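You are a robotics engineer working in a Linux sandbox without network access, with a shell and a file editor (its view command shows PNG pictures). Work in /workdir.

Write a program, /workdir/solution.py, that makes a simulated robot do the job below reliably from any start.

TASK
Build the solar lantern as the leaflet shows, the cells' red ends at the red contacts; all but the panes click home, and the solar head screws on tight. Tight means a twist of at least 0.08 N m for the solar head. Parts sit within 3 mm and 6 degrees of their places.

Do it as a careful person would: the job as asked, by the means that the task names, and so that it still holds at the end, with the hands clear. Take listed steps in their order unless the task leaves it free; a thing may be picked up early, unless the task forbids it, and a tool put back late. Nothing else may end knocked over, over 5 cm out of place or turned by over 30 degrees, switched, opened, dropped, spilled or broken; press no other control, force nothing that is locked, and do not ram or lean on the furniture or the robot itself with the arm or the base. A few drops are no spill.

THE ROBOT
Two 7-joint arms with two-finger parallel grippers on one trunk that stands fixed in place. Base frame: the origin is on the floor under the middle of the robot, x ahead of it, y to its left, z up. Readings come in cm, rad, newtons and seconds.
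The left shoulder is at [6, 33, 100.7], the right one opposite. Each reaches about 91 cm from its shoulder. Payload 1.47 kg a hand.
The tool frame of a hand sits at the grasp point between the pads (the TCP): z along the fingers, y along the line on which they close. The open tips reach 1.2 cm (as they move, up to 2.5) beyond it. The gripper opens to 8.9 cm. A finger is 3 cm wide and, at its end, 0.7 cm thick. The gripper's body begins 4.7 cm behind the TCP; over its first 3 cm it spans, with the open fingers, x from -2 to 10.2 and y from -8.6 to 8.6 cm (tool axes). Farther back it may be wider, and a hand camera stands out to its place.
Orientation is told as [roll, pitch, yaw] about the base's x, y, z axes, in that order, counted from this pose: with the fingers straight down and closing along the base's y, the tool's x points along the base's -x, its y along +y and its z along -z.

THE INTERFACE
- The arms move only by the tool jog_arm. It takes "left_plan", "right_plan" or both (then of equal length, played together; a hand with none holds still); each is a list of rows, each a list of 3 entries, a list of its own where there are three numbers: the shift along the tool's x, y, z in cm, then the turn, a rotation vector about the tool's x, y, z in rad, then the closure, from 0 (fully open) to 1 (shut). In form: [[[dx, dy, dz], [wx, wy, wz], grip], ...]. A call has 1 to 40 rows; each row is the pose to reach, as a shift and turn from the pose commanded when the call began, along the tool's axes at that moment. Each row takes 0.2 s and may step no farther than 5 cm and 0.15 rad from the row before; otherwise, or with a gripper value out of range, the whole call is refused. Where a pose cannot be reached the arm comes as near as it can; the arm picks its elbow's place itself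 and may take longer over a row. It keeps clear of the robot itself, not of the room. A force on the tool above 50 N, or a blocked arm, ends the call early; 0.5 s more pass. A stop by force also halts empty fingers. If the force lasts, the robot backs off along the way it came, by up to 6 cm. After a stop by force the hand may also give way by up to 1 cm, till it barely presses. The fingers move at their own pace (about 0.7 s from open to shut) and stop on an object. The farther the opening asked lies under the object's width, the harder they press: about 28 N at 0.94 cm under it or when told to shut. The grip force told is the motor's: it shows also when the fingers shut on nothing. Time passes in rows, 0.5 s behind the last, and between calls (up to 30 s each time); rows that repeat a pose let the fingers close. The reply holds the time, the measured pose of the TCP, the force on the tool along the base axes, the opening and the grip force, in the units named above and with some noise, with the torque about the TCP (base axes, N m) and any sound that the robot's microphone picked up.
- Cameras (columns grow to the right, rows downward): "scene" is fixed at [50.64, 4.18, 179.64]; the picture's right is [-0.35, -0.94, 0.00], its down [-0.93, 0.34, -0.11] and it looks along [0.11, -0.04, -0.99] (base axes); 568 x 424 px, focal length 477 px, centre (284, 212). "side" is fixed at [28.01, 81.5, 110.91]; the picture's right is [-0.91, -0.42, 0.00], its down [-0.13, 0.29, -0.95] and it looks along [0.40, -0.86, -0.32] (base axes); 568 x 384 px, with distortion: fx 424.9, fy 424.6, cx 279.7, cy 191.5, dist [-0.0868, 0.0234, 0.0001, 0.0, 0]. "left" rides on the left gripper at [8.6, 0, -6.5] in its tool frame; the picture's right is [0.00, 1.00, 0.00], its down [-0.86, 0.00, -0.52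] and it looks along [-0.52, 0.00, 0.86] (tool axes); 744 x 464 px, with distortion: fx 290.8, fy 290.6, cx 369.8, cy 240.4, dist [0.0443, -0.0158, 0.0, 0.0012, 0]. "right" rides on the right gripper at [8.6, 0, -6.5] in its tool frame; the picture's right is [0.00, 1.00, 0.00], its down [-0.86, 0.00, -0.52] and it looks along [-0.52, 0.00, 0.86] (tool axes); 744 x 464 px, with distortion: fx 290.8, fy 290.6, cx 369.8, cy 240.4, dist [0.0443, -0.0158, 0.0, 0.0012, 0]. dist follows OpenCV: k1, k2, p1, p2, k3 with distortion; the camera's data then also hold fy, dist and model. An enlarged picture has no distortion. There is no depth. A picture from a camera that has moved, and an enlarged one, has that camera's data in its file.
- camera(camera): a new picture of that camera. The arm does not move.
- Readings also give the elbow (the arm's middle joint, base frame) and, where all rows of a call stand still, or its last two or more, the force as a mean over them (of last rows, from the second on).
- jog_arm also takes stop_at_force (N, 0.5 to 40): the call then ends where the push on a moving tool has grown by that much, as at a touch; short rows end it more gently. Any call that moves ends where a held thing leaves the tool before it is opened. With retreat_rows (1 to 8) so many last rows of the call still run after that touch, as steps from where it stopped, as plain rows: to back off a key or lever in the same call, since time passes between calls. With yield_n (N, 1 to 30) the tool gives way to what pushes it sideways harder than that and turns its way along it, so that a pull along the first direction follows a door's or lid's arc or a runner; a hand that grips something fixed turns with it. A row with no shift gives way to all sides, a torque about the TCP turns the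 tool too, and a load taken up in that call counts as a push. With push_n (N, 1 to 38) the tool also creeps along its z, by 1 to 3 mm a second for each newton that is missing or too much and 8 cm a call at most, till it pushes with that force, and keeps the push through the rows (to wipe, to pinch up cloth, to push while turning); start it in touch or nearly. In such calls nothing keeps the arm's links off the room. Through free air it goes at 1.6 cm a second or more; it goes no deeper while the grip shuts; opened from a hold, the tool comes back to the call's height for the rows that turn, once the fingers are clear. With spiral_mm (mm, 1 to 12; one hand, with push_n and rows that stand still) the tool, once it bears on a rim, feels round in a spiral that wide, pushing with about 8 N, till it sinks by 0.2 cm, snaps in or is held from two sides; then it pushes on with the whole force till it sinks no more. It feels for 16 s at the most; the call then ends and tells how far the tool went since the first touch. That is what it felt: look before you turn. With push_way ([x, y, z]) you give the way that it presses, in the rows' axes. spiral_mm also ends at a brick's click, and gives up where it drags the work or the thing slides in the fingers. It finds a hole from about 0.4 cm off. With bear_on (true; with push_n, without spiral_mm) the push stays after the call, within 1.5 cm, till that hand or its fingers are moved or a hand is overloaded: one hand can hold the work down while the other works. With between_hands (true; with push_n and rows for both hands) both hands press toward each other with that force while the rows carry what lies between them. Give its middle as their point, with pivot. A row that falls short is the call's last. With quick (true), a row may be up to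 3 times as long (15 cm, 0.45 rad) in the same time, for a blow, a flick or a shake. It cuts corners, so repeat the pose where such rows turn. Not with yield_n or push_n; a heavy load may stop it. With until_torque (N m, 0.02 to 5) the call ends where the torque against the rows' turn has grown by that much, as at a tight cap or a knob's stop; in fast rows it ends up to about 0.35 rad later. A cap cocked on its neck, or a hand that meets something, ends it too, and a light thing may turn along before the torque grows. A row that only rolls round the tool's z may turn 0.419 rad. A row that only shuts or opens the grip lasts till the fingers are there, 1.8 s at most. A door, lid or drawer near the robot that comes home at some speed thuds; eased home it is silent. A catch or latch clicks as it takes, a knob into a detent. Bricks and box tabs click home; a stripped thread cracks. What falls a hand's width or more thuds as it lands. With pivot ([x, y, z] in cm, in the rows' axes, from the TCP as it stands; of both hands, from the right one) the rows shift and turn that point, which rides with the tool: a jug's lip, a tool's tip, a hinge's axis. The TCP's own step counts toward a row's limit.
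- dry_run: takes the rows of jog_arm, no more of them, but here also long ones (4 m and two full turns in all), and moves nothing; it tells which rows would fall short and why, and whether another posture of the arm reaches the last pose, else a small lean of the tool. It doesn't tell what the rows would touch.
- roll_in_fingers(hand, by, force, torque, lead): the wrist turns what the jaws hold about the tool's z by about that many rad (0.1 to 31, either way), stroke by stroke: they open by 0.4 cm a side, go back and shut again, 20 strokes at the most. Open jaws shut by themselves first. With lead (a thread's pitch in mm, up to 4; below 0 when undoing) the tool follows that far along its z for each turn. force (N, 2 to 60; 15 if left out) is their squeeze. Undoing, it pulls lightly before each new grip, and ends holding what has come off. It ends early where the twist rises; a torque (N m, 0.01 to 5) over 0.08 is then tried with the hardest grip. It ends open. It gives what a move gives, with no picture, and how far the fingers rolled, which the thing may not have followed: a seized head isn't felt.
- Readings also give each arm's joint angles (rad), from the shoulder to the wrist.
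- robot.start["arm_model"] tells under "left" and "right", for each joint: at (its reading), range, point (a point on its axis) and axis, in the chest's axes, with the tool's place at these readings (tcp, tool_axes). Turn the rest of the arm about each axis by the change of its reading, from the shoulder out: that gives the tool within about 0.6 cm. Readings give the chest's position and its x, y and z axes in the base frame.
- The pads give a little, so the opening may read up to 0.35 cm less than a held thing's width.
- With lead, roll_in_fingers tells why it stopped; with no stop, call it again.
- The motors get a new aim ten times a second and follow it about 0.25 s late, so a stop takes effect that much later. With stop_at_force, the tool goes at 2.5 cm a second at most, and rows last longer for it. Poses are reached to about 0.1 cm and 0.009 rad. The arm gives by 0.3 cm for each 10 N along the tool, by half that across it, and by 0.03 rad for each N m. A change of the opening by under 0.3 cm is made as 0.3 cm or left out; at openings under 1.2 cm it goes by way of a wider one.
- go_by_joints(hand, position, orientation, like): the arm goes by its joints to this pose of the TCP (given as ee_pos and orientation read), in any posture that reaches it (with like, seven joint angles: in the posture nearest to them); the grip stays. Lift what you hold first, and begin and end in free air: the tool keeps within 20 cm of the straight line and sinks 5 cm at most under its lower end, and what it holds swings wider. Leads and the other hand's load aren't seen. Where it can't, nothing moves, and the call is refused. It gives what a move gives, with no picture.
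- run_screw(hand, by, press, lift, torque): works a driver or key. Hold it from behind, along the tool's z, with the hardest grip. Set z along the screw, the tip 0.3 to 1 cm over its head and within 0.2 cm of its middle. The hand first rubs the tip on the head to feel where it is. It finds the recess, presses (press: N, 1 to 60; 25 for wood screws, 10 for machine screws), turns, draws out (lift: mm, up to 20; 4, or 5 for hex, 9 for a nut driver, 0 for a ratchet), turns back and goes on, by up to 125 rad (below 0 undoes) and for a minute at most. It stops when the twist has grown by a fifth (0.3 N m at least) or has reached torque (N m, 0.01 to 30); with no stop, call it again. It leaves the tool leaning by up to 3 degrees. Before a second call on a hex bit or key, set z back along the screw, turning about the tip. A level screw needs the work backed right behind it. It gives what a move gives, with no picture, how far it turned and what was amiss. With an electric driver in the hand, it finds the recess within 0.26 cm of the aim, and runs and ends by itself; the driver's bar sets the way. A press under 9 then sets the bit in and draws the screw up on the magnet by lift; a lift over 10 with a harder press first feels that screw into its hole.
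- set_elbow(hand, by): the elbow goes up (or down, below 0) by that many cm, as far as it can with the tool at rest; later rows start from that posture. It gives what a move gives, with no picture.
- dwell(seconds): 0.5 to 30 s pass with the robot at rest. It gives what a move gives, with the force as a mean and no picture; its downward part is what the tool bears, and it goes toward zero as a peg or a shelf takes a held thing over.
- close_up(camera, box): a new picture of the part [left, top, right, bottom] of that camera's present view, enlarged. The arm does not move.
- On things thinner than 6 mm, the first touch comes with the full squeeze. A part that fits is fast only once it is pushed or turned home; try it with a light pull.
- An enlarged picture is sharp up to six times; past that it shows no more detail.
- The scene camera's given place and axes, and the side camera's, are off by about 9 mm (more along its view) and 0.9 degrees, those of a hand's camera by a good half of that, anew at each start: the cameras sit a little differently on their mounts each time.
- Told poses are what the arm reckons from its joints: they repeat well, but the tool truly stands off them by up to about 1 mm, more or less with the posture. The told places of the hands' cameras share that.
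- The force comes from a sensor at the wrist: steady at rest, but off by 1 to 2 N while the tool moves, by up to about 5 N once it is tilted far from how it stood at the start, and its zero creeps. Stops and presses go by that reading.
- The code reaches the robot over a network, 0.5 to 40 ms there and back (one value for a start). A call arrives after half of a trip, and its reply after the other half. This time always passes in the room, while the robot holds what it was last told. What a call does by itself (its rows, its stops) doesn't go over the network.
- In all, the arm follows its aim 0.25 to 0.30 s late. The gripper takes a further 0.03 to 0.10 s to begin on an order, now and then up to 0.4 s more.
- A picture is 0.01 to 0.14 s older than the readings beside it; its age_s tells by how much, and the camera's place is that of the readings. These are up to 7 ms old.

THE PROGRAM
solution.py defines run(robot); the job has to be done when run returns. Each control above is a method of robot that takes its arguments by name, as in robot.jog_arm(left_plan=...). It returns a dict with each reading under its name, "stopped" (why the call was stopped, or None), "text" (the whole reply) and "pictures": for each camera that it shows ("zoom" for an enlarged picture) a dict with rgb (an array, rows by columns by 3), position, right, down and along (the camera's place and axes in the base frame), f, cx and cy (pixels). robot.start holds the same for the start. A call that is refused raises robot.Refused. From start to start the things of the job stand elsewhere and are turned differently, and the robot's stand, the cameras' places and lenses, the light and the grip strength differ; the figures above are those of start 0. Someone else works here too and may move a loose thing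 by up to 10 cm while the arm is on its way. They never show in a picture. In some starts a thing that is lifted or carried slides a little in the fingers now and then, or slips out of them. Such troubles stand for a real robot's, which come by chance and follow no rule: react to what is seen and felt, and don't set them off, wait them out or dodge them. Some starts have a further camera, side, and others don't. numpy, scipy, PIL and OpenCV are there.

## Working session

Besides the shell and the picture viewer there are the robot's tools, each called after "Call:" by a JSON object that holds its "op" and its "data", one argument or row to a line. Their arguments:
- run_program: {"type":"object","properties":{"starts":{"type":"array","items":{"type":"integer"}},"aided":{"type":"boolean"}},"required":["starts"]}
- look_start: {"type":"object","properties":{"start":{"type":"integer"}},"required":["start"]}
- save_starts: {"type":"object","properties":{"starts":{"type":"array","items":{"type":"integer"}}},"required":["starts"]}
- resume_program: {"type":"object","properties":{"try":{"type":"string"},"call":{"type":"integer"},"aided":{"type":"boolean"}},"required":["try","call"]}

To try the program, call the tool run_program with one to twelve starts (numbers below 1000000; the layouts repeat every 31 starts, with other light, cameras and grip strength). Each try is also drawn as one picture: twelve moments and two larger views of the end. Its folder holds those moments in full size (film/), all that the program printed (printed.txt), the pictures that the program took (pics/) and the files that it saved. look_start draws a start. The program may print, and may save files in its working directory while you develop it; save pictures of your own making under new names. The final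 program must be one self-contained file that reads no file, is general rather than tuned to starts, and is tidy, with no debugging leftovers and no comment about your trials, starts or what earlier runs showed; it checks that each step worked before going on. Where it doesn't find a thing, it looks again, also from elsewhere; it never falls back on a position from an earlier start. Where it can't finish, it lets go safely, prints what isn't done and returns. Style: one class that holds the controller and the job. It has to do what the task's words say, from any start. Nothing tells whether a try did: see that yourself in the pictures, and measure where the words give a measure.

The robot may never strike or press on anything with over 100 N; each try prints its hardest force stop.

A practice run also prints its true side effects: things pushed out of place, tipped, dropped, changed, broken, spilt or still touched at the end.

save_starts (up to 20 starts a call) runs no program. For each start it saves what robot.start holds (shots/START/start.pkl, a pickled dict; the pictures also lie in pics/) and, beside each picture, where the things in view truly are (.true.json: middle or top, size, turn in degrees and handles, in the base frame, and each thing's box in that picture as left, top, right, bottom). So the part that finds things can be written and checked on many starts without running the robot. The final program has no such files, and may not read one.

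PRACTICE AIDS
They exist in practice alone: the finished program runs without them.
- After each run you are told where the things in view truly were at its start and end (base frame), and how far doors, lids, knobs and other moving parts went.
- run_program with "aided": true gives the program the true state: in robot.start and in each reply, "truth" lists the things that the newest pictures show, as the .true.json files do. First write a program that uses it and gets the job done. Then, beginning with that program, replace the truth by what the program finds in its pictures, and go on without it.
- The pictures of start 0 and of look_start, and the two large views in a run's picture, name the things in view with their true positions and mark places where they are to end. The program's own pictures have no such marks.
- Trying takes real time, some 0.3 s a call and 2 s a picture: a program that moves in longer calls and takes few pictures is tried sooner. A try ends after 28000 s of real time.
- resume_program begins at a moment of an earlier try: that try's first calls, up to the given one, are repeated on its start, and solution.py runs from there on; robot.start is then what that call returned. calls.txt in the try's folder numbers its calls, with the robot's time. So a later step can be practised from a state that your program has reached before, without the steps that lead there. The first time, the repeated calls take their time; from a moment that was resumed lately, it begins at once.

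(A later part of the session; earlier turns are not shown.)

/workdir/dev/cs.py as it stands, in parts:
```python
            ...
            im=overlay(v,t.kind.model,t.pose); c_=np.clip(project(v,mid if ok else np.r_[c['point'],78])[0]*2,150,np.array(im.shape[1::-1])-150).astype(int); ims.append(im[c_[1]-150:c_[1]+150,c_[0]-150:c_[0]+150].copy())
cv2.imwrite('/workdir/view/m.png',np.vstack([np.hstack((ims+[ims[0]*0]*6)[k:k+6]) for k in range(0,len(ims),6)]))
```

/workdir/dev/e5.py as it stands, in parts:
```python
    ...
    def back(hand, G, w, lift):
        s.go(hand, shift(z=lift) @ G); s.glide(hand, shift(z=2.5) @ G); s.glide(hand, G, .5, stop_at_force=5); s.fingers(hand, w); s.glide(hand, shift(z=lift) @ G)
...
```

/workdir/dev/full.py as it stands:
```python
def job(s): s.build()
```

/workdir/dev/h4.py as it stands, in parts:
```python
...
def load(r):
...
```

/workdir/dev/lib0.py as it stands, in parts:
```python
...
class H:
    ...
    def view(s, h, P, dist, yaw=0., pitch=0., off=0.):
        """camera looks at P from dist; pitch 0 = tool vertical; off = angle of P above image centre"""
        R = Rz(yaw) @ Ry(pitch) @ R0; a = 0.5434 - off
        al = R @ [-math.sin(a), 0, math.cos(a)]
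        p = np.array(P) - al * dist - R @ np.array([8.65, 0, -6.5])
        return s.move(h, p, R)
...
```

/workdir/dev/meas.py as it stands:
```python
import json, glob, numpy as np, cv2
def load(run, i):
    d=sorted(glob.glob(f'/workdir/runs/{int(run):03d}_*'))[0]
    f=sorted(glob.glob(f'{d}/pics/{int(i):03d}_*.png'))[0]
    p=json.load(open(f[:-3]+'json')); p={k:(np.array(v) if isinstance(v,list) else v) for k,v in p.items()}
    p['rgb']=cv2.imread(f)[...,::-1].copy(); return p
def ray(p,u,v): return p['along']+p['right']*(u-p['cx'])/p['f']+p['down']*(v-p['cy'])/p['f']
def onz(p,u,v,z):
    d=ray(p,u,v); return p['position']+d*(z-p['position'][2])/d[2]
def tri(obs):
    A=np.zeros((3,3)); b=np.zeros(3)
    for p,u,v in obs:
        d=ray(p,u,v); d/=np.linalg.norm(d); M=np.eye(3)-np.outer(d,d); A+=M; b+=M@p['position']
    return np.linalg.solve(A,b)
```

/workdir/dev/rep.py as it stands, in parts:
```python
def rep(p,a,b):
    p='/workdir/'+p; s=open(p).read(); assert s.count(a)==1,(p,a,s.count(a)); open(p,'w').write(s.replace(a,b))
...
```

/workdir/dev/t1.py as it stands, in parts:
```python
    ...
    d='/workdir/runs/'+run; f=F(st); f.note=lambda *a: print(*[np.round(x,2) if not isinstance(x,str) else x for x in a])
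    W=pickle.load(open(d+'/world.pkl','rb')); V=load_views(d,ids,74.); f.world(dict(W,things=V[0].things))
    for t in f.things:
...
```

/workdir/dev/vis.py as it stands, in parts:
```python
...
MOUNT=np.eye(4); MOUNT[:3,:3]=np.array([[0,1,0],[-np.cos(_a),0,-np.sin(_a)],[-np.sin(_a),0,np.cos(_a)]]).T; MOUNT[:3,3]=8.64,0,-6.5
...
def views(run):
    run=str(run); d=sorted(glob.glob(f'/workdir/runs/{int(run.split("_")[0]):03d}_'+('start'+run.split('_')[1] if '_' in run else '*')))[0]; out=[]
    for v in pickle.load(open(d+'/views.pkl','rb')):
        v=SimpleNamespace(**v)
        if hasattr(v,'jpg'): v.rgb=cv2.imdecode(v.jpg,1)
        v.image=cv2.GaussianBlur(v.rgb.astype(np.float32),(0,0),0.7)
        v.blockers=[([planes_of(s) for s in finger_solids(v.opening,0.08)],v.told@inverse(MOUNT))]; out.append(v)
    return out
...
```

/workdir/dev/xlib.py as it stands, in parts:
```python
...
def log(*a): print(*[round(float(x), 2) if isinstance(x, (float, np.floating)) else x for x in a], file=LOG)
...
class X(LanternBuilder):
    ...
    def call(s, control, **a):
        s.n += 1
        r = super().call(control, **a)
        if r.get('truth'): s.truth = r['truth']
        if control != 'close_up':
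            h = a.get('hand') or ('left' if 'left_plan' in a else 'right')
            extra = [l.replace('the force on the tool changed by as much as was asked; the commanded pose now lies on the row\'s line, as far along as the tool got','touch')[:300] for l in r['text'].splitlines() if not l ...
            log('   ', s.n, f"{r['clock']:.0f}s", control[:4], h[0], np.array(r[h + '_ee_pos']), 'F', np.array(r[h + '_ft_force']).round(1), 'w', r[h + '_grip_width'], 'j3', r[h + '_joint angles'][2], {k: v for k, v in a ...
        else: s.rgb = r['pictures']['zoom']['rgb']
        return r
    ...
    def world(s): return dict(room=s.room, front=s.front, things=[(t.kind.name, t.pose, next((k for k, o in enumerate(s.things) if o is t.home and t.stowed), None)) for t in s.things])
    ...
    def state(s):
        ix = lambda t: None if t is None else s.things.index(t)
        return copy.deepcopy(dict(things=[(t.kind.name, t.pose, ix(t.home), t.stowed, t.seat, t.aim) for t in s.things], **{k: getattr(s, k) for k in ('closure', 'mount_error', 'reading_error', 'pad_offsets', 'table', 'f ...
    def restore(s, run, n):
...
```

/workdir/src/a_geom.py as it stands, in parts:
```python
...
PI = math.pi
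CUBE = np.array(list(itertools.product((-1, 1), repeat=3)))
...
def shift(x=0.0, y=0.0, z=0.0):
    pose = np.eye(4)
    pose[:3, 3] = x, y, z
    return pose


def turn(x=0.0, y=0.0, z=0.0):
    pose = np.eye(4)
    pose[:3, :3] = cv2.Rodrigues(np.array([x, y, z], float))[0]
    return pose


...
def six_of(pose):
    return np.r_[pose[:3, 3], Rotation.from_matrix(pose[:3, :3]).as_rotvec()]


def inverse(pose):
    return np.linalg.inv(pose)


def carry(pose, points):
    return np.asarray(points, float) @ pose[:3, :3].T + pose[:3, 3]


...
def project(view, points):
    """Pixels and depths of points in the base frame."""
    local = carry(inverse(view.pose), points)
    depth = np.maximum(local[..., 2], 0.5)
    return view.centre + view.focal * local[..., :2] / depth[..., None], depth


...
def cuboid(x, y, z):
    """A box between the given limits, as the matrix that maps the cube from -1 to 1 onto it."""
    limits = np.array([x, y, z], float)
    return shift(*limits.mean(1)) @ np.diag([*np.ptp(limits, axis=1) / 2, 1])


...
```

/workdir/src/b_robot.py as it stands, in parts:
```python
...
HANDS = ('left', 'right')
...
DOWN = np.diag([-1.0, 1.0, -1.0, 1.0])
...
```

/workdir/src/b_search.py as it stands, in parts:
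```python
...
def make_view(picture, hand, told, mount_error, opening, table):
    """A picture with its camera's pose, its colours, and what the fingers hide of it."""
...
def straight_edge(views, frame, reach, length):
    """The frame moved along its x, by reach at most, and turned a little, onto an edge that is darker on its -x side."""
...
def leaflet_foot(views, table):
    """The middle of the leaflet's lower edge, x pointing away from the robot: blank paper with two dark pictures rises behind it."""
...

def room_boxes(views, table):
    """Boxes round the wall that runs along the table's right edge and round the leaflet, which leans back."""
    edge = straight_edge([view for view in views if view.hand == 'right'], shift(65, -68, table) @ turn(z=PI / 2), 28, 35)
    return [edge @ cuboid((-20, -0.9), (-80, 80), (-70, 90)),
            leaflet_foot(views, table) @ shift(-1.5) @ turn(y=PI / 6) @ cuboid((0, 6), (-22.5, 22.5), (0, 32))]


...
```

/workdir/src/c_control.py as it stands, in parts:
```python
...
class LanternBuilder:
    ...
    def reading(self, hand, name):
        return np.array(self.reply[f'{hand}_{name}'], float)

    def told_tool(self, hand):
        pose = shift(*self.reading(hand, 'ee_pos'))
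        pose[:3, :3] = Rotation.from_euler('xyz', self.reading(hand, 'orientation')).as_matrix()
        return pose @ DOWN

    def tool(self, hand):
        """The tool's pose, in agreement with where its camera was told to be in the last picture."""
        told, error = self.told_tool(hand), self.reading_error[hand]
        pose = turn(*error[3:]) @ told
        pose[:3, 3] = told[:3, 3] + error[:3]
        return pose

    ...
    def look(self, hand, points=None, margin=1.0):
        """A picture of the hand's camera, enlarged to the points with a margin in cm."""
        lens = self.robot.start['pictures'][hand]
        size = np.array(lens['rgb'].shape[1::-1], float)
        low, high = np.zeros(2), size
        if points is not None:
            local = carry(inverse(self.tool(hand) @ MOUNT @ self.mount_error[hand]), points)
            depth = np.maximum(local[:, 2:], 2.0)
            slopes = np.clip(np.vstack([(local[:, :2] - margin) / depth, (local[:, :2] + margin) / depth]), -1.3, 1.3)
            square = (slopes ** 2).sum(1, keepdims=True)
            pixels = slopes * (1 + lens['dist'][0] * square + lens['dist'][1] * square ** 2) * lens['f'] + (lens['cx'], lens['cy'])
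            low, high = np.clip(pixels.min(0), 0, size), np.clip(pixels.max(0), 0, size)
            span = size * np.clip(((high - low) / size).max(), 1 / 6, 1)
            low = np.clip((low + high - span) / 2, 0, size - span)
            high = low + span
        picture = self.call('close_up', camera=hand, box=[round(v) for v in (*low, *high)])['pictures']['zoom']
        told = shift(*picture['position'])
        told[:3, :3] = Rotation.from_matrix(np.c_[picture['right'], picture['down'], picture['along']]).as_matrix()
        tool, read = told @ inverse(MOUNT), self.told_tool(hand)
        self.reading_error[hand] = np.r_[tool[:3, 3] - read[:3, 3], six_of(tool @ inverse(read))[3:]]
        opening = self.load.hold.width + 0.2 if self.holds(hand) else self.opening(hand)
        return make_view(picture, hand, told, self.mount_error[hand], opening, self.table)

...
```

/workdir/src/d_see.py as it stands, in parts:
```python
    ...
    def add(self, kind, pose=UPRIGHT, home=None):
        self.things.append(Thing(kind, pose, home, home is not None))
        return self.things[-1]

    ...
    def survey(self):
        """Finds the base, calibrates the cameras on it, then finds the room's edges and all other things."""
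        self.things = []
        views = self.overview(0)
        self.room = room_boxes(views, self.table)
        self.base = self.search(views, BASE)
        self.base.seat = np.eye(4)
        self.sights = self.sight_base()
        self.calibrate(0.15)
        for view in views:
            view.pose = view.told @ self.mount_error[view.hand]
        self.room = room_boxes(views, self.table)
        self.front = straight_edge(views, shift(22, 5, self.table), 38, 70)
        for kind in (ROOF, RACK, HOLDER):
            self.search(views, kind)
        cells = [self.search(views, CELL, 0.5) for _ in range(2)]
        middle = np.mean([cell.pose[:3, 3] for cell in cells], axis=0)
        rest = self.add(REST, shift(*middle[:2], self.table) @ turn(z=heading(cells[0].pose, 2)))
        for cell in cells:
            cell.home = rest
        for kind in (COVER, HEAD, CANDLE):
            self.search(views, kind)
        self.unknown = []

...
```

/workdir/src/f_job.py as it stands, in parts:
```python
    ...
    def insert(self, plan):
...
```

```bash
cd /workdir && grep -B14 -A14 "no clear way" runs/031_start114/log.txt | cut -c1-200; grep -B62 -A32 "does not go in" runs/031_start116/log.txt | cut -c1-170
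```

```text
    149 324s jog_ r [67.12  7.64 77.49] F [0.2 0.2 1. ] w 3.38 j3 -0.01 {'stop_at_force': 3} ['stopped in row 11 (right hand): touch']
    150 325s jog_ r [67.12  7.62 77.47] F [0.2 0.  0.2] w 4.03 j3 -0.01  
    151 326s jog_ r [67.1   7.64 81.5 ] F [0.3 0.1 0.1] w 4.03 j3 0.0  
      fit candle [32] [ 0.05  0.23  0.04  0.   -0.    0.  ] 0.95
PICK candle right call 152 [68.22 10.5  75.59] -> [58.87 -4.99 77.5 ] cost 8.96
    153 330s jog_ r [67.1   7.65 81.48] F [0.3 0.1 0.2] w 4.82 j3 0.0  
    154 332s jog_ r [67.15  7.68 87.16] F [ 0.2 -0.2  0.1] w 4.82 j3 0.02  
    155 334s go_b r [68.62  6.68 87.22] F [0.6 0.  0.4] w 4.82 j3 0.04  
    156 337s jog_ r [68.55  6.63 81.42] F [ 0.7 -0.3  0.5] w 4.82 j3 0.06 {'stop_at_force': 8} 
      fit candle [33] [-0.09 -0.06  0.03 -0.    0.    0.  ] 0.86
    158 338s jog_ r [68.52  6.76 80.72] F [0.6 0.  0.6] w 4.82 j3 0.07  
    159 340s jog_ r [68.5   6.73 77.48] F [ 0.5 -0.1  0.3] w 4.82 j3 0.08 {'stop_at_force': 5} 
    160 342s jog_ r [68.5   6.72 77.46] F [ 0.5 -0.1  0.3] w 3.38 j3 0.08  
    161 343s jog_ r [68.5   6.8  81.52] F [ 0.4 -0.1  0.2] w 3.38 j3 0.08  
  MISHAP 342.8 there is no clear way for the arm
    162 344s jog_ r [68.44  6.76 84.48] F [ 0.3 -0.1  0.1] w 3.38 j3 0.08  
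      fit candle [34] [-0.03 -0.01  0.04  0.    0.   -0.  ] 0.52
      fit candle [34] [ 0.03 -0.   -0.06 -0.    0.07 -0.  ] 0.89
PICK candle right call 163 [68.13 10.65 82.9 ] -> [58.87 -4.99 77.5 ] cost 4.77
    164 346s jog_ r [68.54  6.74 87.6 ] F [ 0.4 -0.2  0.1] w 3.38 j3 0.08  
  split swing [ 0.32  1.03  0.08  0.93  0.8   1.18 -1.46] [ 0.47  0.26  0.    2.15 -2.01  0.22 -0.94]
    166 349s go_b r [71.09 -9.5  87.18] F [0.  0.  0.4] w 3.38 j3 0.04  
    167 351s go_b r [56.99 -5.41 87.85] F [ 0.1 -0.1  0.3] w 3.38 j3 0.04  
    168 353s jog_ r [56.96 -5.33 83.77] F [0.  0.2 0.3] w 3.38 j3 0.09 {'stop_at_force': 8} 
      fit base [35] [ 0.1   0.07 -0.1   0.    0.01 -0.  ] 0.88
      fit candle [35] [-0.05  0.    0.04 -0.    0.    0.  ] 0.94
      fit candle [35] [-0.07  0.    0.06 -0.   -0.    0.  ] 0.94
  align candle [ 0.24 -0.04  0.16  0.01  0.   -0.  ]
    170 355s jog_ r [56.72 -5.4  83.62] F [0.2 0.2 0.3] w 3.38 j3 0.09  
    315 644s go_b l [ 47.4    7.65 108.05] F [ 1.9 -1.1  0.6] w 4.04 j3 0.01  
      fit base [70] [ 0.07  0.22  0.03 -0.    0.   -0.  ] 0.75
      fit pane [69, 70] [ 0.01  0.    0.01 -0.   -0.   -0.  ] 0.31
      fit pane [69, 70] [-0.22  0.    1.76 -0.   -0.11  0.  ] 0.42
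  align pane [-0.95  0.03 -1.57  0.    0.1  -0.  ]
    317 650s jog_ r [ 58.06  -8.35 100.23] F [-0.1  0.  -0.5] w 0.32 j3 0.02  
      fit base [71] [-0.01 -0.01 -0.01  0.    0.   -0.  ] 0.81
      fit base [72] [ 0.09  0.23  0.04 -0.    0.    0.  ] 0.76
      fit pane [71, 72] [ 0.    0.    0.06 -0.    0.   -0.  ] 0.4
      fit pane [71, 72] [-0.14  0.    0.5  -0.    0.04 -0.  ] 0.46
  align pane [ 0.11 -0.04 -0.   -0.   -0.01  0.  ]
    320 658s jog_ r [ 58.07  -8.36 100.21] F [ 0.2  0.1 -0.3] w 0.32 j3 0.02  
      fit base [73] [ 0.   -0.    0.04 -0.    0.    0.  ] 0.8
      fit base [74] [ 0.08  0.23  0.01 -0.    0.    0.  ] 0.76
      fit pane [73, 74] [ 0.04 -0.    0.06  0.    0.01  0.  ] 0.4
      fit pane [73, 74] [-0.17 -0.    0.43  0.    0.06  0.  ] 0.46
  align pane [ 0.42 -0.01 -0.48  0.   -0.06  0.  ]
    323 666s jog_ r [ 58.27  -8.37 100.68] F [-0.1  0.3 -0.2] w 0.32 j3 0.03  
      fit base [75] [ 0.01  0.03 -0.02  0.    0.   -0.  ] 0.81
      fit base [76] [ 0.08  0.21  0.02 -0.   -0.    0.  ] 0.76
      fit pane [75, 76] [ 0.01 -0.   -0.01  0.    0.    0.  ] 0.41
      fit pane [75, 76] [-0.01 -0.    0.28  0.    0.    0.  ] 0.44
  align pane [ 0.    0.01  0.01  0.   -0.    0.  ]
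    326 674s jog_ r [58.28 -8.31 99.94] F [0.2 0.2 0.8] w 0.32 j3 0.03 {'stop_at_force': 4} ['stopped in row 6 (right hand): touch']
  touch pane [ 0.    0.04 10.57]
    327 675s jog_ r [ 58.28  -8.34 100.64] F [ 0.  -0.1 -0.4] w 0.32 j3 0.03  
      fit base [77] [ 0.01 -0.03  0.02 -0.   -0.    0.  ] 0.81
      fit base [78] [ 0.06  0.23  0.   -0.    0.   -0.  ] 0.76
      fit pane [77, 78] [ 0.03  0.   -0.02 -0.   -0.   -0.  ] 0.4
      fit pane [77, 78] [ 0.02  0.    0.32 -0.   -0.    0.  ] 0.43
  align pane [-0.01  0.02 -0.03  0.    0.    0.  ]
    330 684s jog_ r [58.3  -8.33 99.95] F [0.1 0.1 0.9] w 0.32 j3 0.03 {'stop_at_force': 4} ['stopped in row 5 (right hand): touch']
  touch pane [ 0.03  0.   10.58]
    331 685s jog_ r [ 58.31  -8.33 100.65] F [-0.1  0.2 -0.4] w 0.32 j3 0.03  
      fit base [79] [ 0. -0. -0. -0. -0. -0.] 0.82
      fit base [80] [ 0.07  0.24  0.01 -0.    0.   -0.  ] 0.76
      fit pane [79, 80] [ 0.03 -0.   -0.    0.   -0.    0.  ] 0.39
      fit pane [79, 80] [-0.04 -0.    0.26  0.    0.01  0.  ] 0.42
  align pane [ 0.02 -0.13 -0.02  0.    0.    0.  ]
    334 693s jog_ r [ 58.26  -8.17 100.62] F [0.  0.2 0. ] w 0.32 j3 0.03  
      fit base [81] [-0.02  0.   -0.01 -0.    0.   -0.  ] 0.82
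      fit base [82] [ 0.08  0.22  0.01 -0.   -0.    0.  ] 0.76
      fit pane [81, 82] [ 0.02  0.   -0.01 -0.    0.    0.  ] 0.38
      fit pane [81, 82] [ 0.02  0.   -0.01 -0.    0.    0.  ] 0.39
  align pane [ 0.01  0.04 -0.03  0.    0.    0.  ]
    337 703s jog_ r [58.29 -8.15 99.94] F [0.  0.4 1. ] w 0.32 j3 0.03 {'stop_at_force': 4} ['stopped in row 6 (right hand): touch']
  touch pane [ 0.06  0.02 10.59]
    338 704s jog_ r [ 58.28  -8.18 100.64] F [ 0.3  0.  -0.1] w 0.32 j3 0.03  
      fit base [83] [ 0.    0.02 -0.01  0.    0.    0.  ] 0.82
      fit base [84] [ 0.08  0.21  0.03 -0.   -0.   -0.  ] 0.76
      fit pane [83, 84] [ 0.01  0.    0.02 -0.    0.    0.  ] 0.39
      fit pane [83, 84] [-0.    0.    0.03 -0.    0.01  0.  ] 0.39
  align pane [ 0.07  0.34 -0.03  0.   -0.    0.  ]
    341 714s jog_ r [ 58.21  -8.47 100.63] F [-0.1  0.5 -0.2] w 0.28 j3 0.03  
      fit base [85] [ 0.03 -0.02 -0.01  0.   -0.   -0.  ] 0.81
      fit base [86] [ 0.05  0.23  0.04 -0.    0.    0.  ] 0.76
      fit pane [85, 86] [-0.    0.    0.02 -0.    0.01  0.  ] 0.37
      fit pane [85, 86] [-0.03  0.    0.02 -0.    0.01  0.  ] 0.37
  align pane [ 0.04 -0.06 -0.08 -0.01 -0.    0.  ]
    344 723s jog_ r [58.25 -8.41 99.95] F [-0.2  0.2  0.6] w 0.28 j3 0.03 {'stop_at_force': 4} ['stopped in row 6 (right hand): touch']
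  touch pane [ 0.04  0.07 10.54]
    345 724s jog_ r [ 58.22  -8.51 100.69] F [ 0.1  0.2 -0.1] w 0.28 j3 0.03  
  MISHAP 724.3 the pane does not go in
      fit pane [87] [ 0.    0.   -0.01 -0.   -0.    0.  ] 0.19
PICK pane right call 346 [58.36 -8.56 88.74] -> [58.35 -8.33 77.45] cost 0.27
    347 728s go_b l [ 41.99  36.03 104.97] F [1.  0.  0.6] w 4.04 j3 -0.01  
    348 729s go_b r [ 58.31  -8.27 100.7 ] F [ 0.   0.2 -0.2] w 0.28 j3 0.03  
      fit base [88] [ 0. -0.  0. -0. -0.  0.] 0.81
    350 735s go_b l [ 47.45   7.58 107.92] F [ 1.8 -0.9  0.5] w 4.04 j3 0.01  
      fit base [89] [ 0.03  0.25  0.04 -0.    0.    0.  ] 0.76
      fit pane [88, 89] [-0.    0.    0.03 -0.    0.01 -0.  ] 0.47
      fit pane [88, 89] [-0.03  0.    0.03 -0.    0.01 -0.  ] 0.47
  align pane [ 0.18 -0.03 -0.03 -0.01 -0.01 -0.  ]
    352 740s jog_ r [ 58.25  -8.37 100.77] F [ 0.   0.1 -0.3] w 0.28 j3 0.03  
      fit base [90] [-0.  0.  0. -0. -0.  0.] 0.84
      fit base [91] [ 0.04  0.25  0.04 -0.    0.   -0.  ] 0.76
      fit pane [90, 91] [-0.05  0.    0.01 -0.    0.01  0.  ] 0.41
      fit pane [90, 91] [-0.09  0.    0.01 -0.    0.01 -0.  ] 0.41
  align pane [ 0.09  0.05  0.05  0.   -0.01  0.  ]
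    355 748s jog_ r [ 58.35  -8.36 100.67] F [ 0.2  0.  -0.2] w 0.28 j3 0.03  
      fit base [92] [ 0.02  0.02 -0.04  0.    0.   -0.  ] 0.82
      fit base [93] [ 0.02  0.22  0.07 -0.    0.    0.  ] 0.76
      fit pane [92, 93] [-0.03 -0.    0.03  0.    0.    0.  ] 0.46
      fit pane [92, 93] [-0.05 -0.    0.03  0.    0.01  0.  ] 0.46
  align pane [ 0.03  0.01 -0.07  0.   -0.    0.  ]
    358 756s jog_ r [ 58.36  -8.38 100.02] F [ 0.1  0.1 -0.2] w 0.28 j3 0.03 {'stop_at_force': 4} ['stopped in row 5 (right hand): touch']
  touch pane [ 0.03 -0.05 10.58]
    359 757s jog_ r [ 58.28  -8.34 100.75] F [ 0.1  0.  -0.2] w 0.28 j3 0.03  
      fit base [94] [-0.06 -0.01  0.03 -0.   -0.    0.  ] 0.83
      fit base [95] [ 0.08  0.24  0.05 -0.    0.   -0.  ] 0.76
      fit pane [94, 95] [-0.   -0.    0.06  0.    0.01  0.  ] 0.46
      fit pane [94, 95] [-0.03 -0.    0.07  0.    0.01  0.  ] 0.46
  align pane [ 0.03  0.03 -0.06  0.   -0.01  0.  ]
    362 772s jog_ r [58.25 -8.38 89.72] F [0.7 0.7 1. ] w 0.28 j3 0.03 {'stop_at_force': 4} ['stopped in row 40 (right hand): touch']
  touch pane [-0.1  -0.04  0.21]
```

```bash
cd /workdir && cat > dev/top.py <<'E'
import sys,glob,pickle
from vis import *
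ims=[]; seen=set()
for d in sorted(glob.glob('/workdir/runs/0[123]*_start*'),reverse=True):
    s=int(d.split('start')[1])
    if s%31 in seen or not os.path.exists(d+'/views.pkl'): continue
    V=pickle.load(open(d+'/views.pkl','rb'))
    if len(V)<8 or V[0]['tag']!='c3' and V[0]['tag']!='c2': continue
    seen.add(s%31); acc=np.zeros((200,180,3),np.uint8)
    for v in V[:2][::-1]:
        im=cv2.imdecode(v['jpg'],1)[...,::-1].copy(); X,Y=np.meshgrid(np.arange(130,30,-.5),np.arange(100,10,-.5),indexing='ij')
        P=np.c_[X.ravel(),Y.ravel(),np.full(X.size,74.)]; px,dep=project(SimpleNamespace(pose=v['pose'],focal=v['focal'],centre=v['centre']),P)
        w=cv2.remap(im,px[:,0].reshape(X.shape).astype(np.float32),px[:,1].reshape(X.shape).astype(np.float32),1); m=(w.sum(2)>150)|(acc.sum(2)==0); acc[m]=w[m]
    cv2.line(acc,(96,0),(96,200),(0,0,255),1); cv2.putText(acc,str(s%31),(140,16),0,.5,(0,255,255),1); ims.append((s%31,acc))
ims=[a for _,a in sorted(ims,key=lambda e:e[0])]; ims+=[ims[0]*0]*(-len(ims)%8)
cv2.imwrite('/workdir/view/m.png',np.vstack([np.hstack(ims[k:k+8]) for k in range(0,len(ims),8)]))
E
cd dev && python3 top.py
```

```text
(no output)
```

View /workdir/view/m.png

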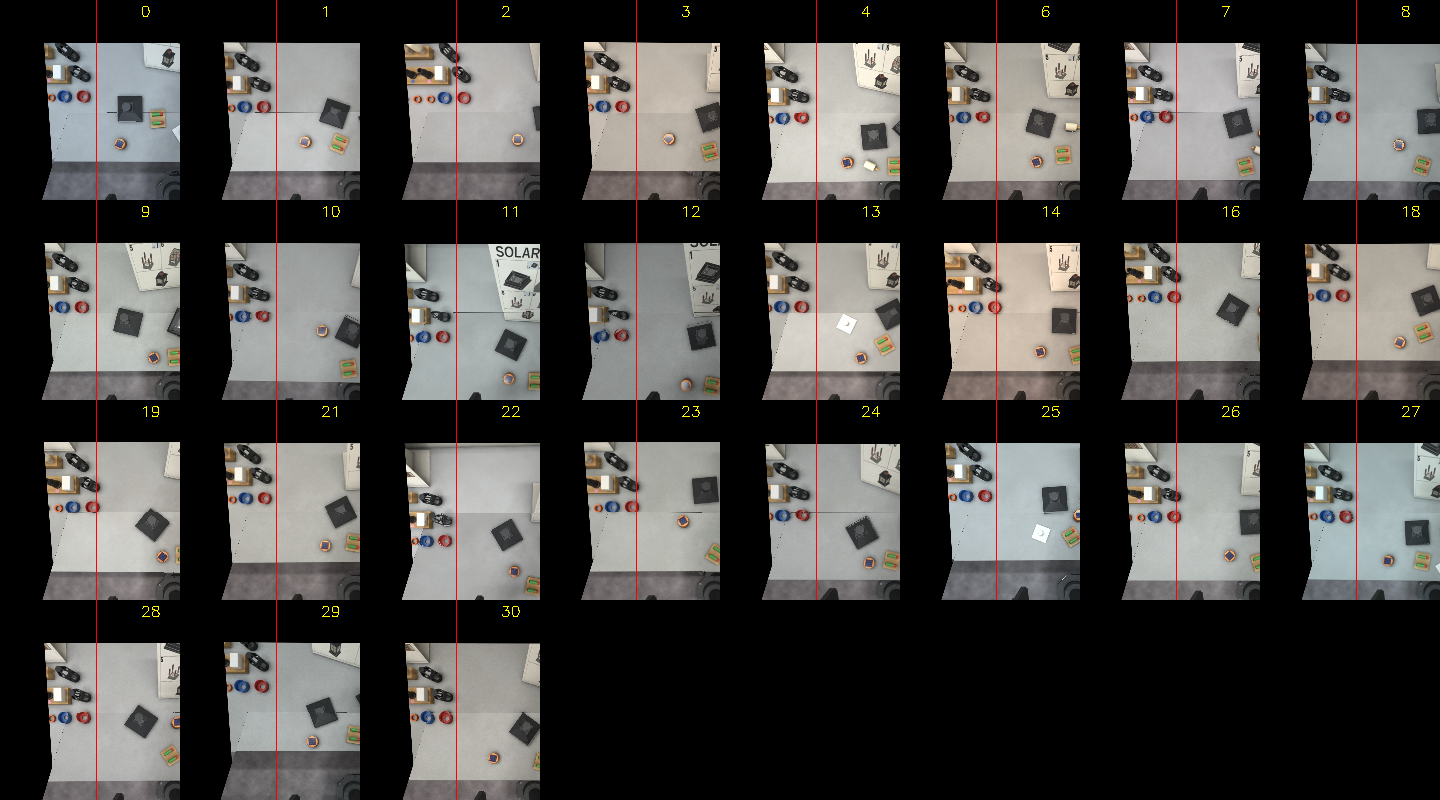

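```bash
cd /workdir && grep -B22 -A22 "candle is not where" runs/031_start111/log.txt | cut -c1-170; grep -n "reading_error\|told_tool\|\.told" src/*.py dev/*.py | grep -v "^dev/\(cal2\|rde\|mnt\)" | cut -c1-170
```

```text
STEP 183 fit_part candle
PICK candle right call 183 [ 67.93 -38.58  75.6 ] -> [59.51  5.49 75.61] cost 30.75
    184 369s jog_ r [ 41.97 -31.99 105.02] F [-0.3  0.  -0.5] w 4.76 j3 0.0  
    185 370s jog_ l [59.15 -5.08 84.01] F [ 0.1  0.1 -0.3] w 2.77 j3 0.02  
    186 372s go_b l [ 41.97  36.04 105.03] F [-0.3  0.  -0.2] w 2.77 j3 -0.01  
    187 374s go_b r [ 66.88 -40.87  84.64] F [ 0.  -0.1 -0.4] w 4.76 j3 -0.02  
    188 377s jog_ r [ 69.43 -41.23  81.49] F [-0.3 -0.1 -0.8] w 4.76 j3 -0.02 {'stop_at_force': 8} 
      fit candle [44] [ 0.13 -0.07  0.05 -0.    0.   -0.01] 0.95
    190 378s jog_ r [ 69.49 -41.29  80.73] F [-0.1 -0.2 -0.5] w 4.76 j3 -0.03  
    191 380s jog_ r [ 69.41 -41.39  77.54] F [-0.3 -0.1 -0.4] w 4.76 j3 -0.03 {'stop_at_force': 5} 
    192 382s jog_ r [ 69.4  -41.38  77.55] F [-0.2 -0.2 -0.4] w 3.33 j3 -0.03  
    193 383s jog_ r [ 69.35 -41.32  81.48] F [-0.2 -0.1 -1. ] w 3.33 j3 -0.03  
    194 385s jog_ r [ 69.37 -41.37  92.56] F [-0.2 -0.2 -1.4] w 3.33 j3 -0.04  
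    195 390s go_b r [57.17  7.32 92.49] F [ 0.2 -0.1 -0.8] w 3.33 j3 0.04  
    196 395s jog_ r [57.26  7.28 81.52] F [-0.1 -0.1 -0.9] w 3.33 j3 0.08 {'stop_at_force': 8} 
      fit candle [45] [-0.02 -0.01 -0.01 -0.   -0.    0.  ] 0.88
      fit candle [45] [-0.04 -0.01 -0.   -0.   -0.01  0.  ] 0.87
    198 397s jog_ r [57.24  7.24 78.98] F [ 0.2 -0.2 -0.7] w 3.33 j3 0.06 {'stop_at_force': 5} 
    199 400s jog_ r [57.16  7.33 77.54] F [-0.1 -0.3 -0.3] w 3.33 j3 0.07 {'stop_at_force': 3} ['stopped in row 10 (right hand): touch']
    200 401s jog_ r [57.16  7.33 77.54] F [-0.3 -0.2 -0.6] w 4.03 j3 0.07  
    201 402s jog_ r [57.23  7.25 81.6 ] F [-0.1 -0.2 -0.7] w 4.03 j3 0.06  
      fit candle [46] [-0.42  0.99  0.   -0.    0.    0.09] 0.18
  MISHAP 402.3 the candle is not where it was
    203 404s jog_ r [57.19  7.29 84.64] F [-0.3 -0.1 -0.8] w 4.03 j3 0.06  
  seek candle [59.51  5.49 75.61]
    204 407s go_b r [ 41.97 -32.04 104.95] F [-0.2 -0.1 -0.4] w 4.03 j3 0.01  
    205 411s go_b l [ 53.16   4.46 100.62] F [-0.3  0.1 -0.2] w 2.77 j3 0.07  
    206 412s jog_ l [ 53.16   4.46 100.62] F [-0.4  0.1 -0.2] w 8.88 j3 0.07  
    208 417s go_b l [ 57.44  13.2  100.59] F [-0.2  0.1 -0.1] w 8.88 j3 -0.06  
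    210 420s go_b l [ 61.69   5.7  100.62] F [-0.3  0.2 -0.2] w 8.88 j3 0.02  
      cand candle [58.74  4.21 75.6 ] 0.77 0.67
      any candle flat [56.24  6.74 75.6 ] [-0.7   0.71 -0.  ] 0.78 0.55
      any candle askew [56.24  6.73 75.49] [-0.7   0.71 -0.02] 0.82 0.53
      any candle askew [56.25  6.73 75.52] [-0.7   0.71 -0.02] 0.83 0.52
      any candle askew [56.25  6.71 75.51] [-0.71  0.7  -0.06] 0.76 0.53
      any candle askew [56.25  6.72 75.5 ] [-0.7   0.71 -0.02] 0.83 0.52
      any candle askew [56.24  6.73 75.5 ] [-0.7   0.71 -0.02] 0.82 0.51
      any candle askew [56.24  6.73 75.5 ] [-0.7   0.71 -0.01] 0.82 0.53
      any candle askew [56.35  7.   76.49] [-0.55  0.73  0.41] 0.39 0.53
      any candle askew [56.24  6.73 75.5 ] [-0.7   0.71 -0.02] 0.81 0.52
  seek found [56.24  6.74 75.6 ] [-0.7   0.71 -0.  ]  None
PICK candle left call 211 [58.74  4.21 75.6 ] -> [59.19 -5.14 77.52] cost 8.97
    212 438s jog_ l [ 61.68   5.72 100.62] F [-0.3  0.  -0.3] w 4.79 j3 0.02  
    213 441s go_b l [56.12  6.87 84.6 ] F [ 0.3 -0.6  0. ] w 4.79 j3 0.05  
    214 443s jog_ l [56.16  6.9  81.08] F [ 0.6 -0.3 -0.2] w 4.79 j3 0.01 {'stop_at_force': 8} 
src/c_control.py:29:        self.reading_error = dict.fromkeys(HANDS, np.zeros(6))
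src/c_control.py:56:    def told_tool(self, hand):
src/c_control.py:63:        told, error = self.told_tool(hand), self.reading_error[hand]
src/c_control.py:245:        tool, read = told @ inverse(MOUNT), self.told_tool(hand)
src/c_control.py:246:        self.reading_error[hand] = np.r_[tool[:3, 3] - read[:3, 3], six_of(tool @ inverse(read))[3:]]
src/d_see.py:114:            view.pose = view.told @ self.mount_error[view.hand]
src/d_see.py:141:                        sights.append((hand, view.told, inverse(view.pose) @ pose))
dev/e6.py:18:            print(hand, six_of(inverse(B) @ T), q); obs.append((hand, v.told, inverse(v.pose) @ T))
dev/e7.py:7:        e = six_of(inverse(G) @ s.told_tool(h)); tip = carry(inverse(G) @ s.told_tool(h), [0, 0, 12]) - [0, 0, 12]
dev/f1.py:9:            T=rough_fit(v,BASE.model,B,[1.5,1.5,1,.02,.02,.05],v.blockers); T,q=fine_fit([v],BASE.model,T,B,[1,1,1,.1,.1,.1]); obs.append((v.hand,v.told,inver
dev/f1.py:15:    for v in V: v.pose=v.told@step(p[:6] if v.hand=='left' else p[6:])
dev/g1.py:12:            T=V[n].told@inverse(MOUNT); R=T[:3,:3].T
dev/g3.py:8:        v=V[i]; T=v.told@inverse(MOUNT); v.blockers=[([planes_of(s) for s in finger_solids(v.opening+.3,0.08)],T)]
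dev/g6.py:5:        v=V[n]; T=v.told@inverse(MOUNT); g=inverse(T)@p
dev/h3.py:6:def mk(v,err=np.eye(4),table=74.): return make_view(dict(rgb=v.rgb,f=v.focal,cx=v.centre[0],cy=v.centre[1]),v.hand,v.told,err,v.opening,table)
dev/h3.py:23:            for v in V: v.pose=v.told@err.get(v.hand,np.eye(4))
dev/h4.py:6:    err={v.hand:inverse(v.told)@v.pose for v in A}
dev/h4.py:12:            if q>0.55: sights.append((v.hand,v.told,inverse(v.pose)@p))
dev/hunt.py:11:        v.blockers=[([planes_of(s) for s in finger_solids(v.opening,0.08)],v.told@inverse(MOUNT))]; V.append(prep(v))
dev/mfing.py:16:        T0=v.told@inverse(MOUNT); M=fing(w,**par)
dev/t2.py:10:    print(d[-12:],len(e),(inverse(b)@v.pose)[:3,3].round(1),round(lean(v.told@inverse(MOUNT)),2))
dev/vis.py:67:        v.blockers=[([planes_of(s) for s in finger_solids(v.opening,0.08)],v.told@inverse(MOUNT))]; out.append(v)
dev/vis.py:72:    m=np.ones(v.image.shape[:2],np.uint8); tool=v.told@inverse(MOUNT)
dev/xlib.py:34:        s.views.append(dict(tag=f'c{s.n}', hand=hand, told=v.told, pose=v.pose, focal=v.focal, centre=v.centre, jpg=cv2.imencode('.jpg', s.rgb, [1, 96])[1]
dev/xlib.py:56:        return copy.deepcopy(dict(things=[(t.kind.name, t.pose, ix(t.home), t.stowed, t.seat, t.aim) for t in s.things], **{k: getattr(s, k) for k in ('clo
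```

```bash
cd /workdir && cat dev/rep.py && cat > /tmp/p1.py <<'E'
import sys; sys.path.insert(0,'dev')
from rep import *
c='src/c_control.py'
rep(c,"        self.reading_error = dict.fromkeys(HANDS, np.zeros(6))\n","")
rep(c,'''    def told_tool(self, hand):
        pose = shift(*self.reading(hand, 'ee_pos'))
        pose[:3, :3] = Rotation.from_euler('xyz', self.reading(hand, 'orientation')).as_matrix()
        return pose @ DOWN

    def tool(self, hand):
        """The tool's pose, in agreement with where its camera was told to be in the last picture."""
        told, error = self.told_tool(hand), self.reading_error[hand]
        pose = turn(*error[3:]) @ told
        pose[:3, 3] = told[:3, 3] + error[:3]
        return pose
''','''    def tool(self, hand):
        pose = shift(*self.reading(hand, 'ee_pos'))
        pose[:3, :3] = Rotation.from_euler('xyz', self.reading(hand, 'orientation')).as_matrix()
        return pose @ DOWN
''')
rep(c,'''        told = shift(*picture['position'])
        told[:3, :3] = Rotation.from_matrix(np.c_[picture['right'], picture['down'], picture['along']]).as_matrix()
        tool, read = told @ inverse(MOUNT), self.told_tool(hand)
        self.reading_error[hand] = np.r_[tool[:3, 3] - read[:3, 3], six_of(tool @ inverse(read))[3:]]
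''','')
rep(c,"make_view(picture, hand, told, self.mount_error","make_view(picture, hand, self.tool(hand) @ MOUNT, self.mount_error")
rep('dev/xlib.py',"'mount_error', 'reading_error',","'mount_error',")
rep('dev/xlib.py',"        else: s.rgb = r['pictures']['zoom']['rgb']","        else: s.rgb = r['pictures']['zoom']['rgb']; s.n < 12 and log('zoomtext', r['text'][:200].replace('\\n', '|'))")
b='src/b_search.py'
rep(b,'''def room_boxes(views, table):
    """Boxes round the wall that runs along the table's right edge and round the leaflet, which leans back."""
    edge = straight_edge([view for view in views if view.hand == 'right'], shift(65, -68, table) @ turn(z=PI / 2), 28, 35)
    return [edge @ cuboid((-20, -0.9), (-80, 80), (-70, 90)),
            leaflet_foot(views, table) @ shift(-1.5) @ turn(y=PI / 6) @ cuboid((0, 6), (-22.5, 22.5), (0, 32))]
''','''def room_layout(views, table):
    """A frame on the table's front edge, x pointing inland, and boxes round what the arms keep away from.

    These are the wall along the table's right edge, the leaflet, which leans back, and the table's far left corner,
    where things lie that are no part of the job.
    """
    front = straight_edge(views, shift(22, 5, table), 38, 70)
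    right = straight_edge([view for view in views if view.hand == 'right'], shift(65, -68, table) @ turn(z=PI / 2), 28, 35)
    wall = carry(inverse(front), right[:3, 3])[1]
    return front, [right @ cuboid((-20, -0.9), (-80, 80), (-70, 90)),
                   leaflet_foot(views, table) @ shift(-1.5) @ turn(y=PI / 6) @ cuboid((0, 6), (-22.5, 22.5), (0, 32)),
                   front @ cuboid((27, 90), (wall + 102, wall + 200), (0, 7.9))]
''')
d='src/d_see.py'
rep(d,'''        self.room = room_boxes(views, self.table)
        self.base =''','''        self.front, self.room = room_layout(views, self.table)
        self.base =''')
rep(d,'''        self.room = room_boxes(views, self.table)
        self.front = straight_edge(views, shift(22, 5, self.table), 38, 70)
''','''        self.front, self.room = room_layout(views, self.table)
''')
E
python3 /tmp/p1.py && ./mk.sh dev/full.py && grep -n "room_boxes" dev/*.py | cut -c1-100; cat > dev/top2.py <<'E'
import sys,glob,pickle
from vis import *
ims=[]; seen=set()
for d in sorted(glob.glob('/workdir/runs/0[123]*_start*'),reverse=True):
    s=int(d.split('start')[1])
    if s%31 in seen or not os.path.exists(d+'/world.pkl'): continue
    V=pickle.load(open(d+'/views.pkl','rb')); W=pickle.load(open(d+'/world.pkl','rb'))
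    if len(V)<8 or V[0]['tag']!='c3' and V[0]['tag']!='c2': continue
    seen.add(s%31); acc=np.zeros((200,180,3),np.uint8)
    cal=[v for v in V if v['hand']=='left'][-1]; err=inverse(cal['told'])@cal['pose']
    A=[make_view(dict(rgb=cv2.imdecode(v['jpg'],1),f=v['focal'],cx=v['centre'][0],cy=v['centre'][1]),v['hand'],v['told'],(lambda c:inverse(c['told'])@c['pose'])([w for w in V if w['hand']==v['hand']][-1]),8.88,74.) for v in V[:4]]
    front,room=room_layout(A,74.)
    for v in V[:2][::-1]:
        im=cv2.imdecode(v['jpg'],1)[...,::-1].copy(); X,Y=np.meshgrid(np.arange(130,30,-.5),np.arange(100,10,-.5),indexing='ij')
        P=np.c_[X.ravel(),Y.ravel(),np.full(X.size,74.)]; px,dep=project(SimpleNamespace(pose=v['told']@err,focal=v['focal'],centre=v['centre']),P)
        w=cv2.remap(im,px[:,0].reshape(X.shape).astype(np.float32),px[:,1].reshape(X.shape).astype(np.float32),1); m=(w.sum(2)>150)|(acc.sum(2)==0); acc[m]=w[m]
    c=carry(room[2],CUBE)[:,:2]; cv2.polylines(acc,[cv2.convexHull(np.c_[(100-c[:,1])*2,(130-c[:,0])*2].astype(np.int32))],True,(0,255,0),1)
    cv2.putText(acc,str(s%31),(140,16),0,.5,(0,255,255),1); ims.append((s%31,acc))
ims=[a for _,a in sorted(ims,key=lambda e:e[0])]; ims+=[ims[0]*0]*(-len(ims)%8)
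cv2.imwrite('/workdir/view/m.png',np.vstack([np.hstack(ims[k:k+8]) for k in range(0,len(ims),8)]))
E
cd dev && python3 top2.py
```

```text
def rep(p,a,b):
    p='/workdir/'+p; s=open(p).read(); assert s.count(a)==1,(p,a,s.count(a)); open(p,'w').write(s.replace(a,b))
def fn(p,name,new):
    """replace a method or function"""
    import re
    p='/workdir/'+p; s=open(p).read()
    m=re.search(r'^( *)def '+name+r'\(.*?(?=^\1(?:def |# ---|@)|^(?:def |class |# ---|@)|\Z)',s,re.S|re.M); assert m,name
    tail=m.group(0)[len(m.group(0).rstrip('\n')):]
    open(p,'w').write(s[:m.start()]+(new.strip('\n')+tail if new.strip() else '')+s[m.end():])
dev/g4.py:3:room=room_boxes(V,74.); print([r[:3,3] for r in room])
dev/h3.py:11:    V=[mk(v) for v in A[:4]]; f.room=room_boxes(V,74.)
dev/h6.py:4:    A,err=load(r); V=[mk(v,err[v.hand] if kind is not BASE else np.eye(4)) for v in A[:4
dev/h7.py:4:    A,err=load(r); V=[mk(v,err[v.hand]) for v in A[:4]]; f=F(st); f.room=room_boxes(V,74Traceback (most recent call last):
  File "/workdir/dev/top2.py", line 7, in <module>
    V=pickle.load(open(d+'/views.pkl','rb')); W=pickle.load(open(d+'/world.pkl','rb'))
                  ~~~~^^^^^^^^^^^^^^^^^^^^^
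FileNotFoundError: [Errno 2] No such file or directory: '/workdir/runs/026_start27/views.pkl'
```

View /workdir/view/m.png

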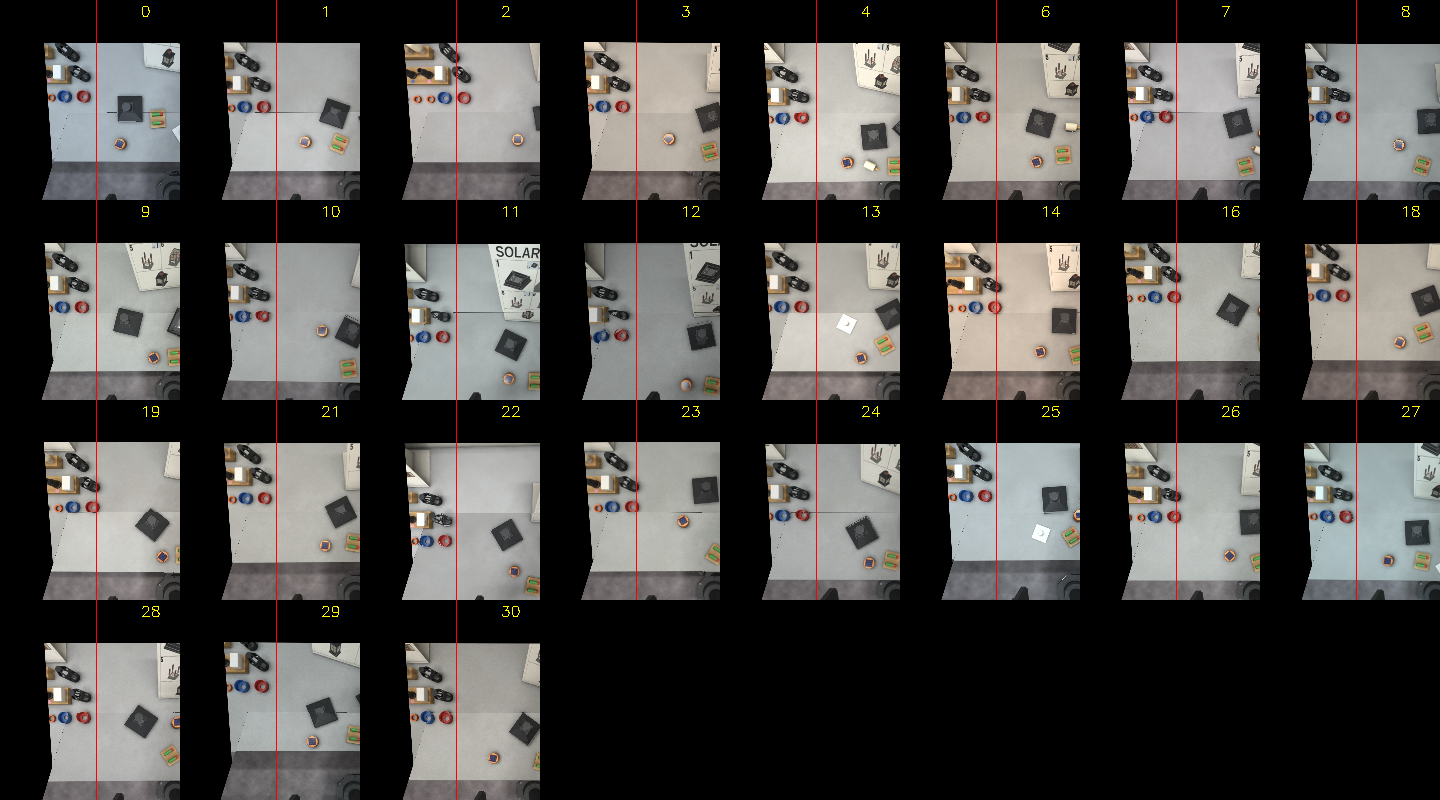

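```bash
cd /workdir/dev && sed -i "s#os.path.exists(d+'/world.pkl')#os.path.exists(d+'/views.pkl')#; s#; W=pickle.load(open(d+'/world.pkl','rb'))##" top2.py && python3 top2.py
```

```text
(no output)
```

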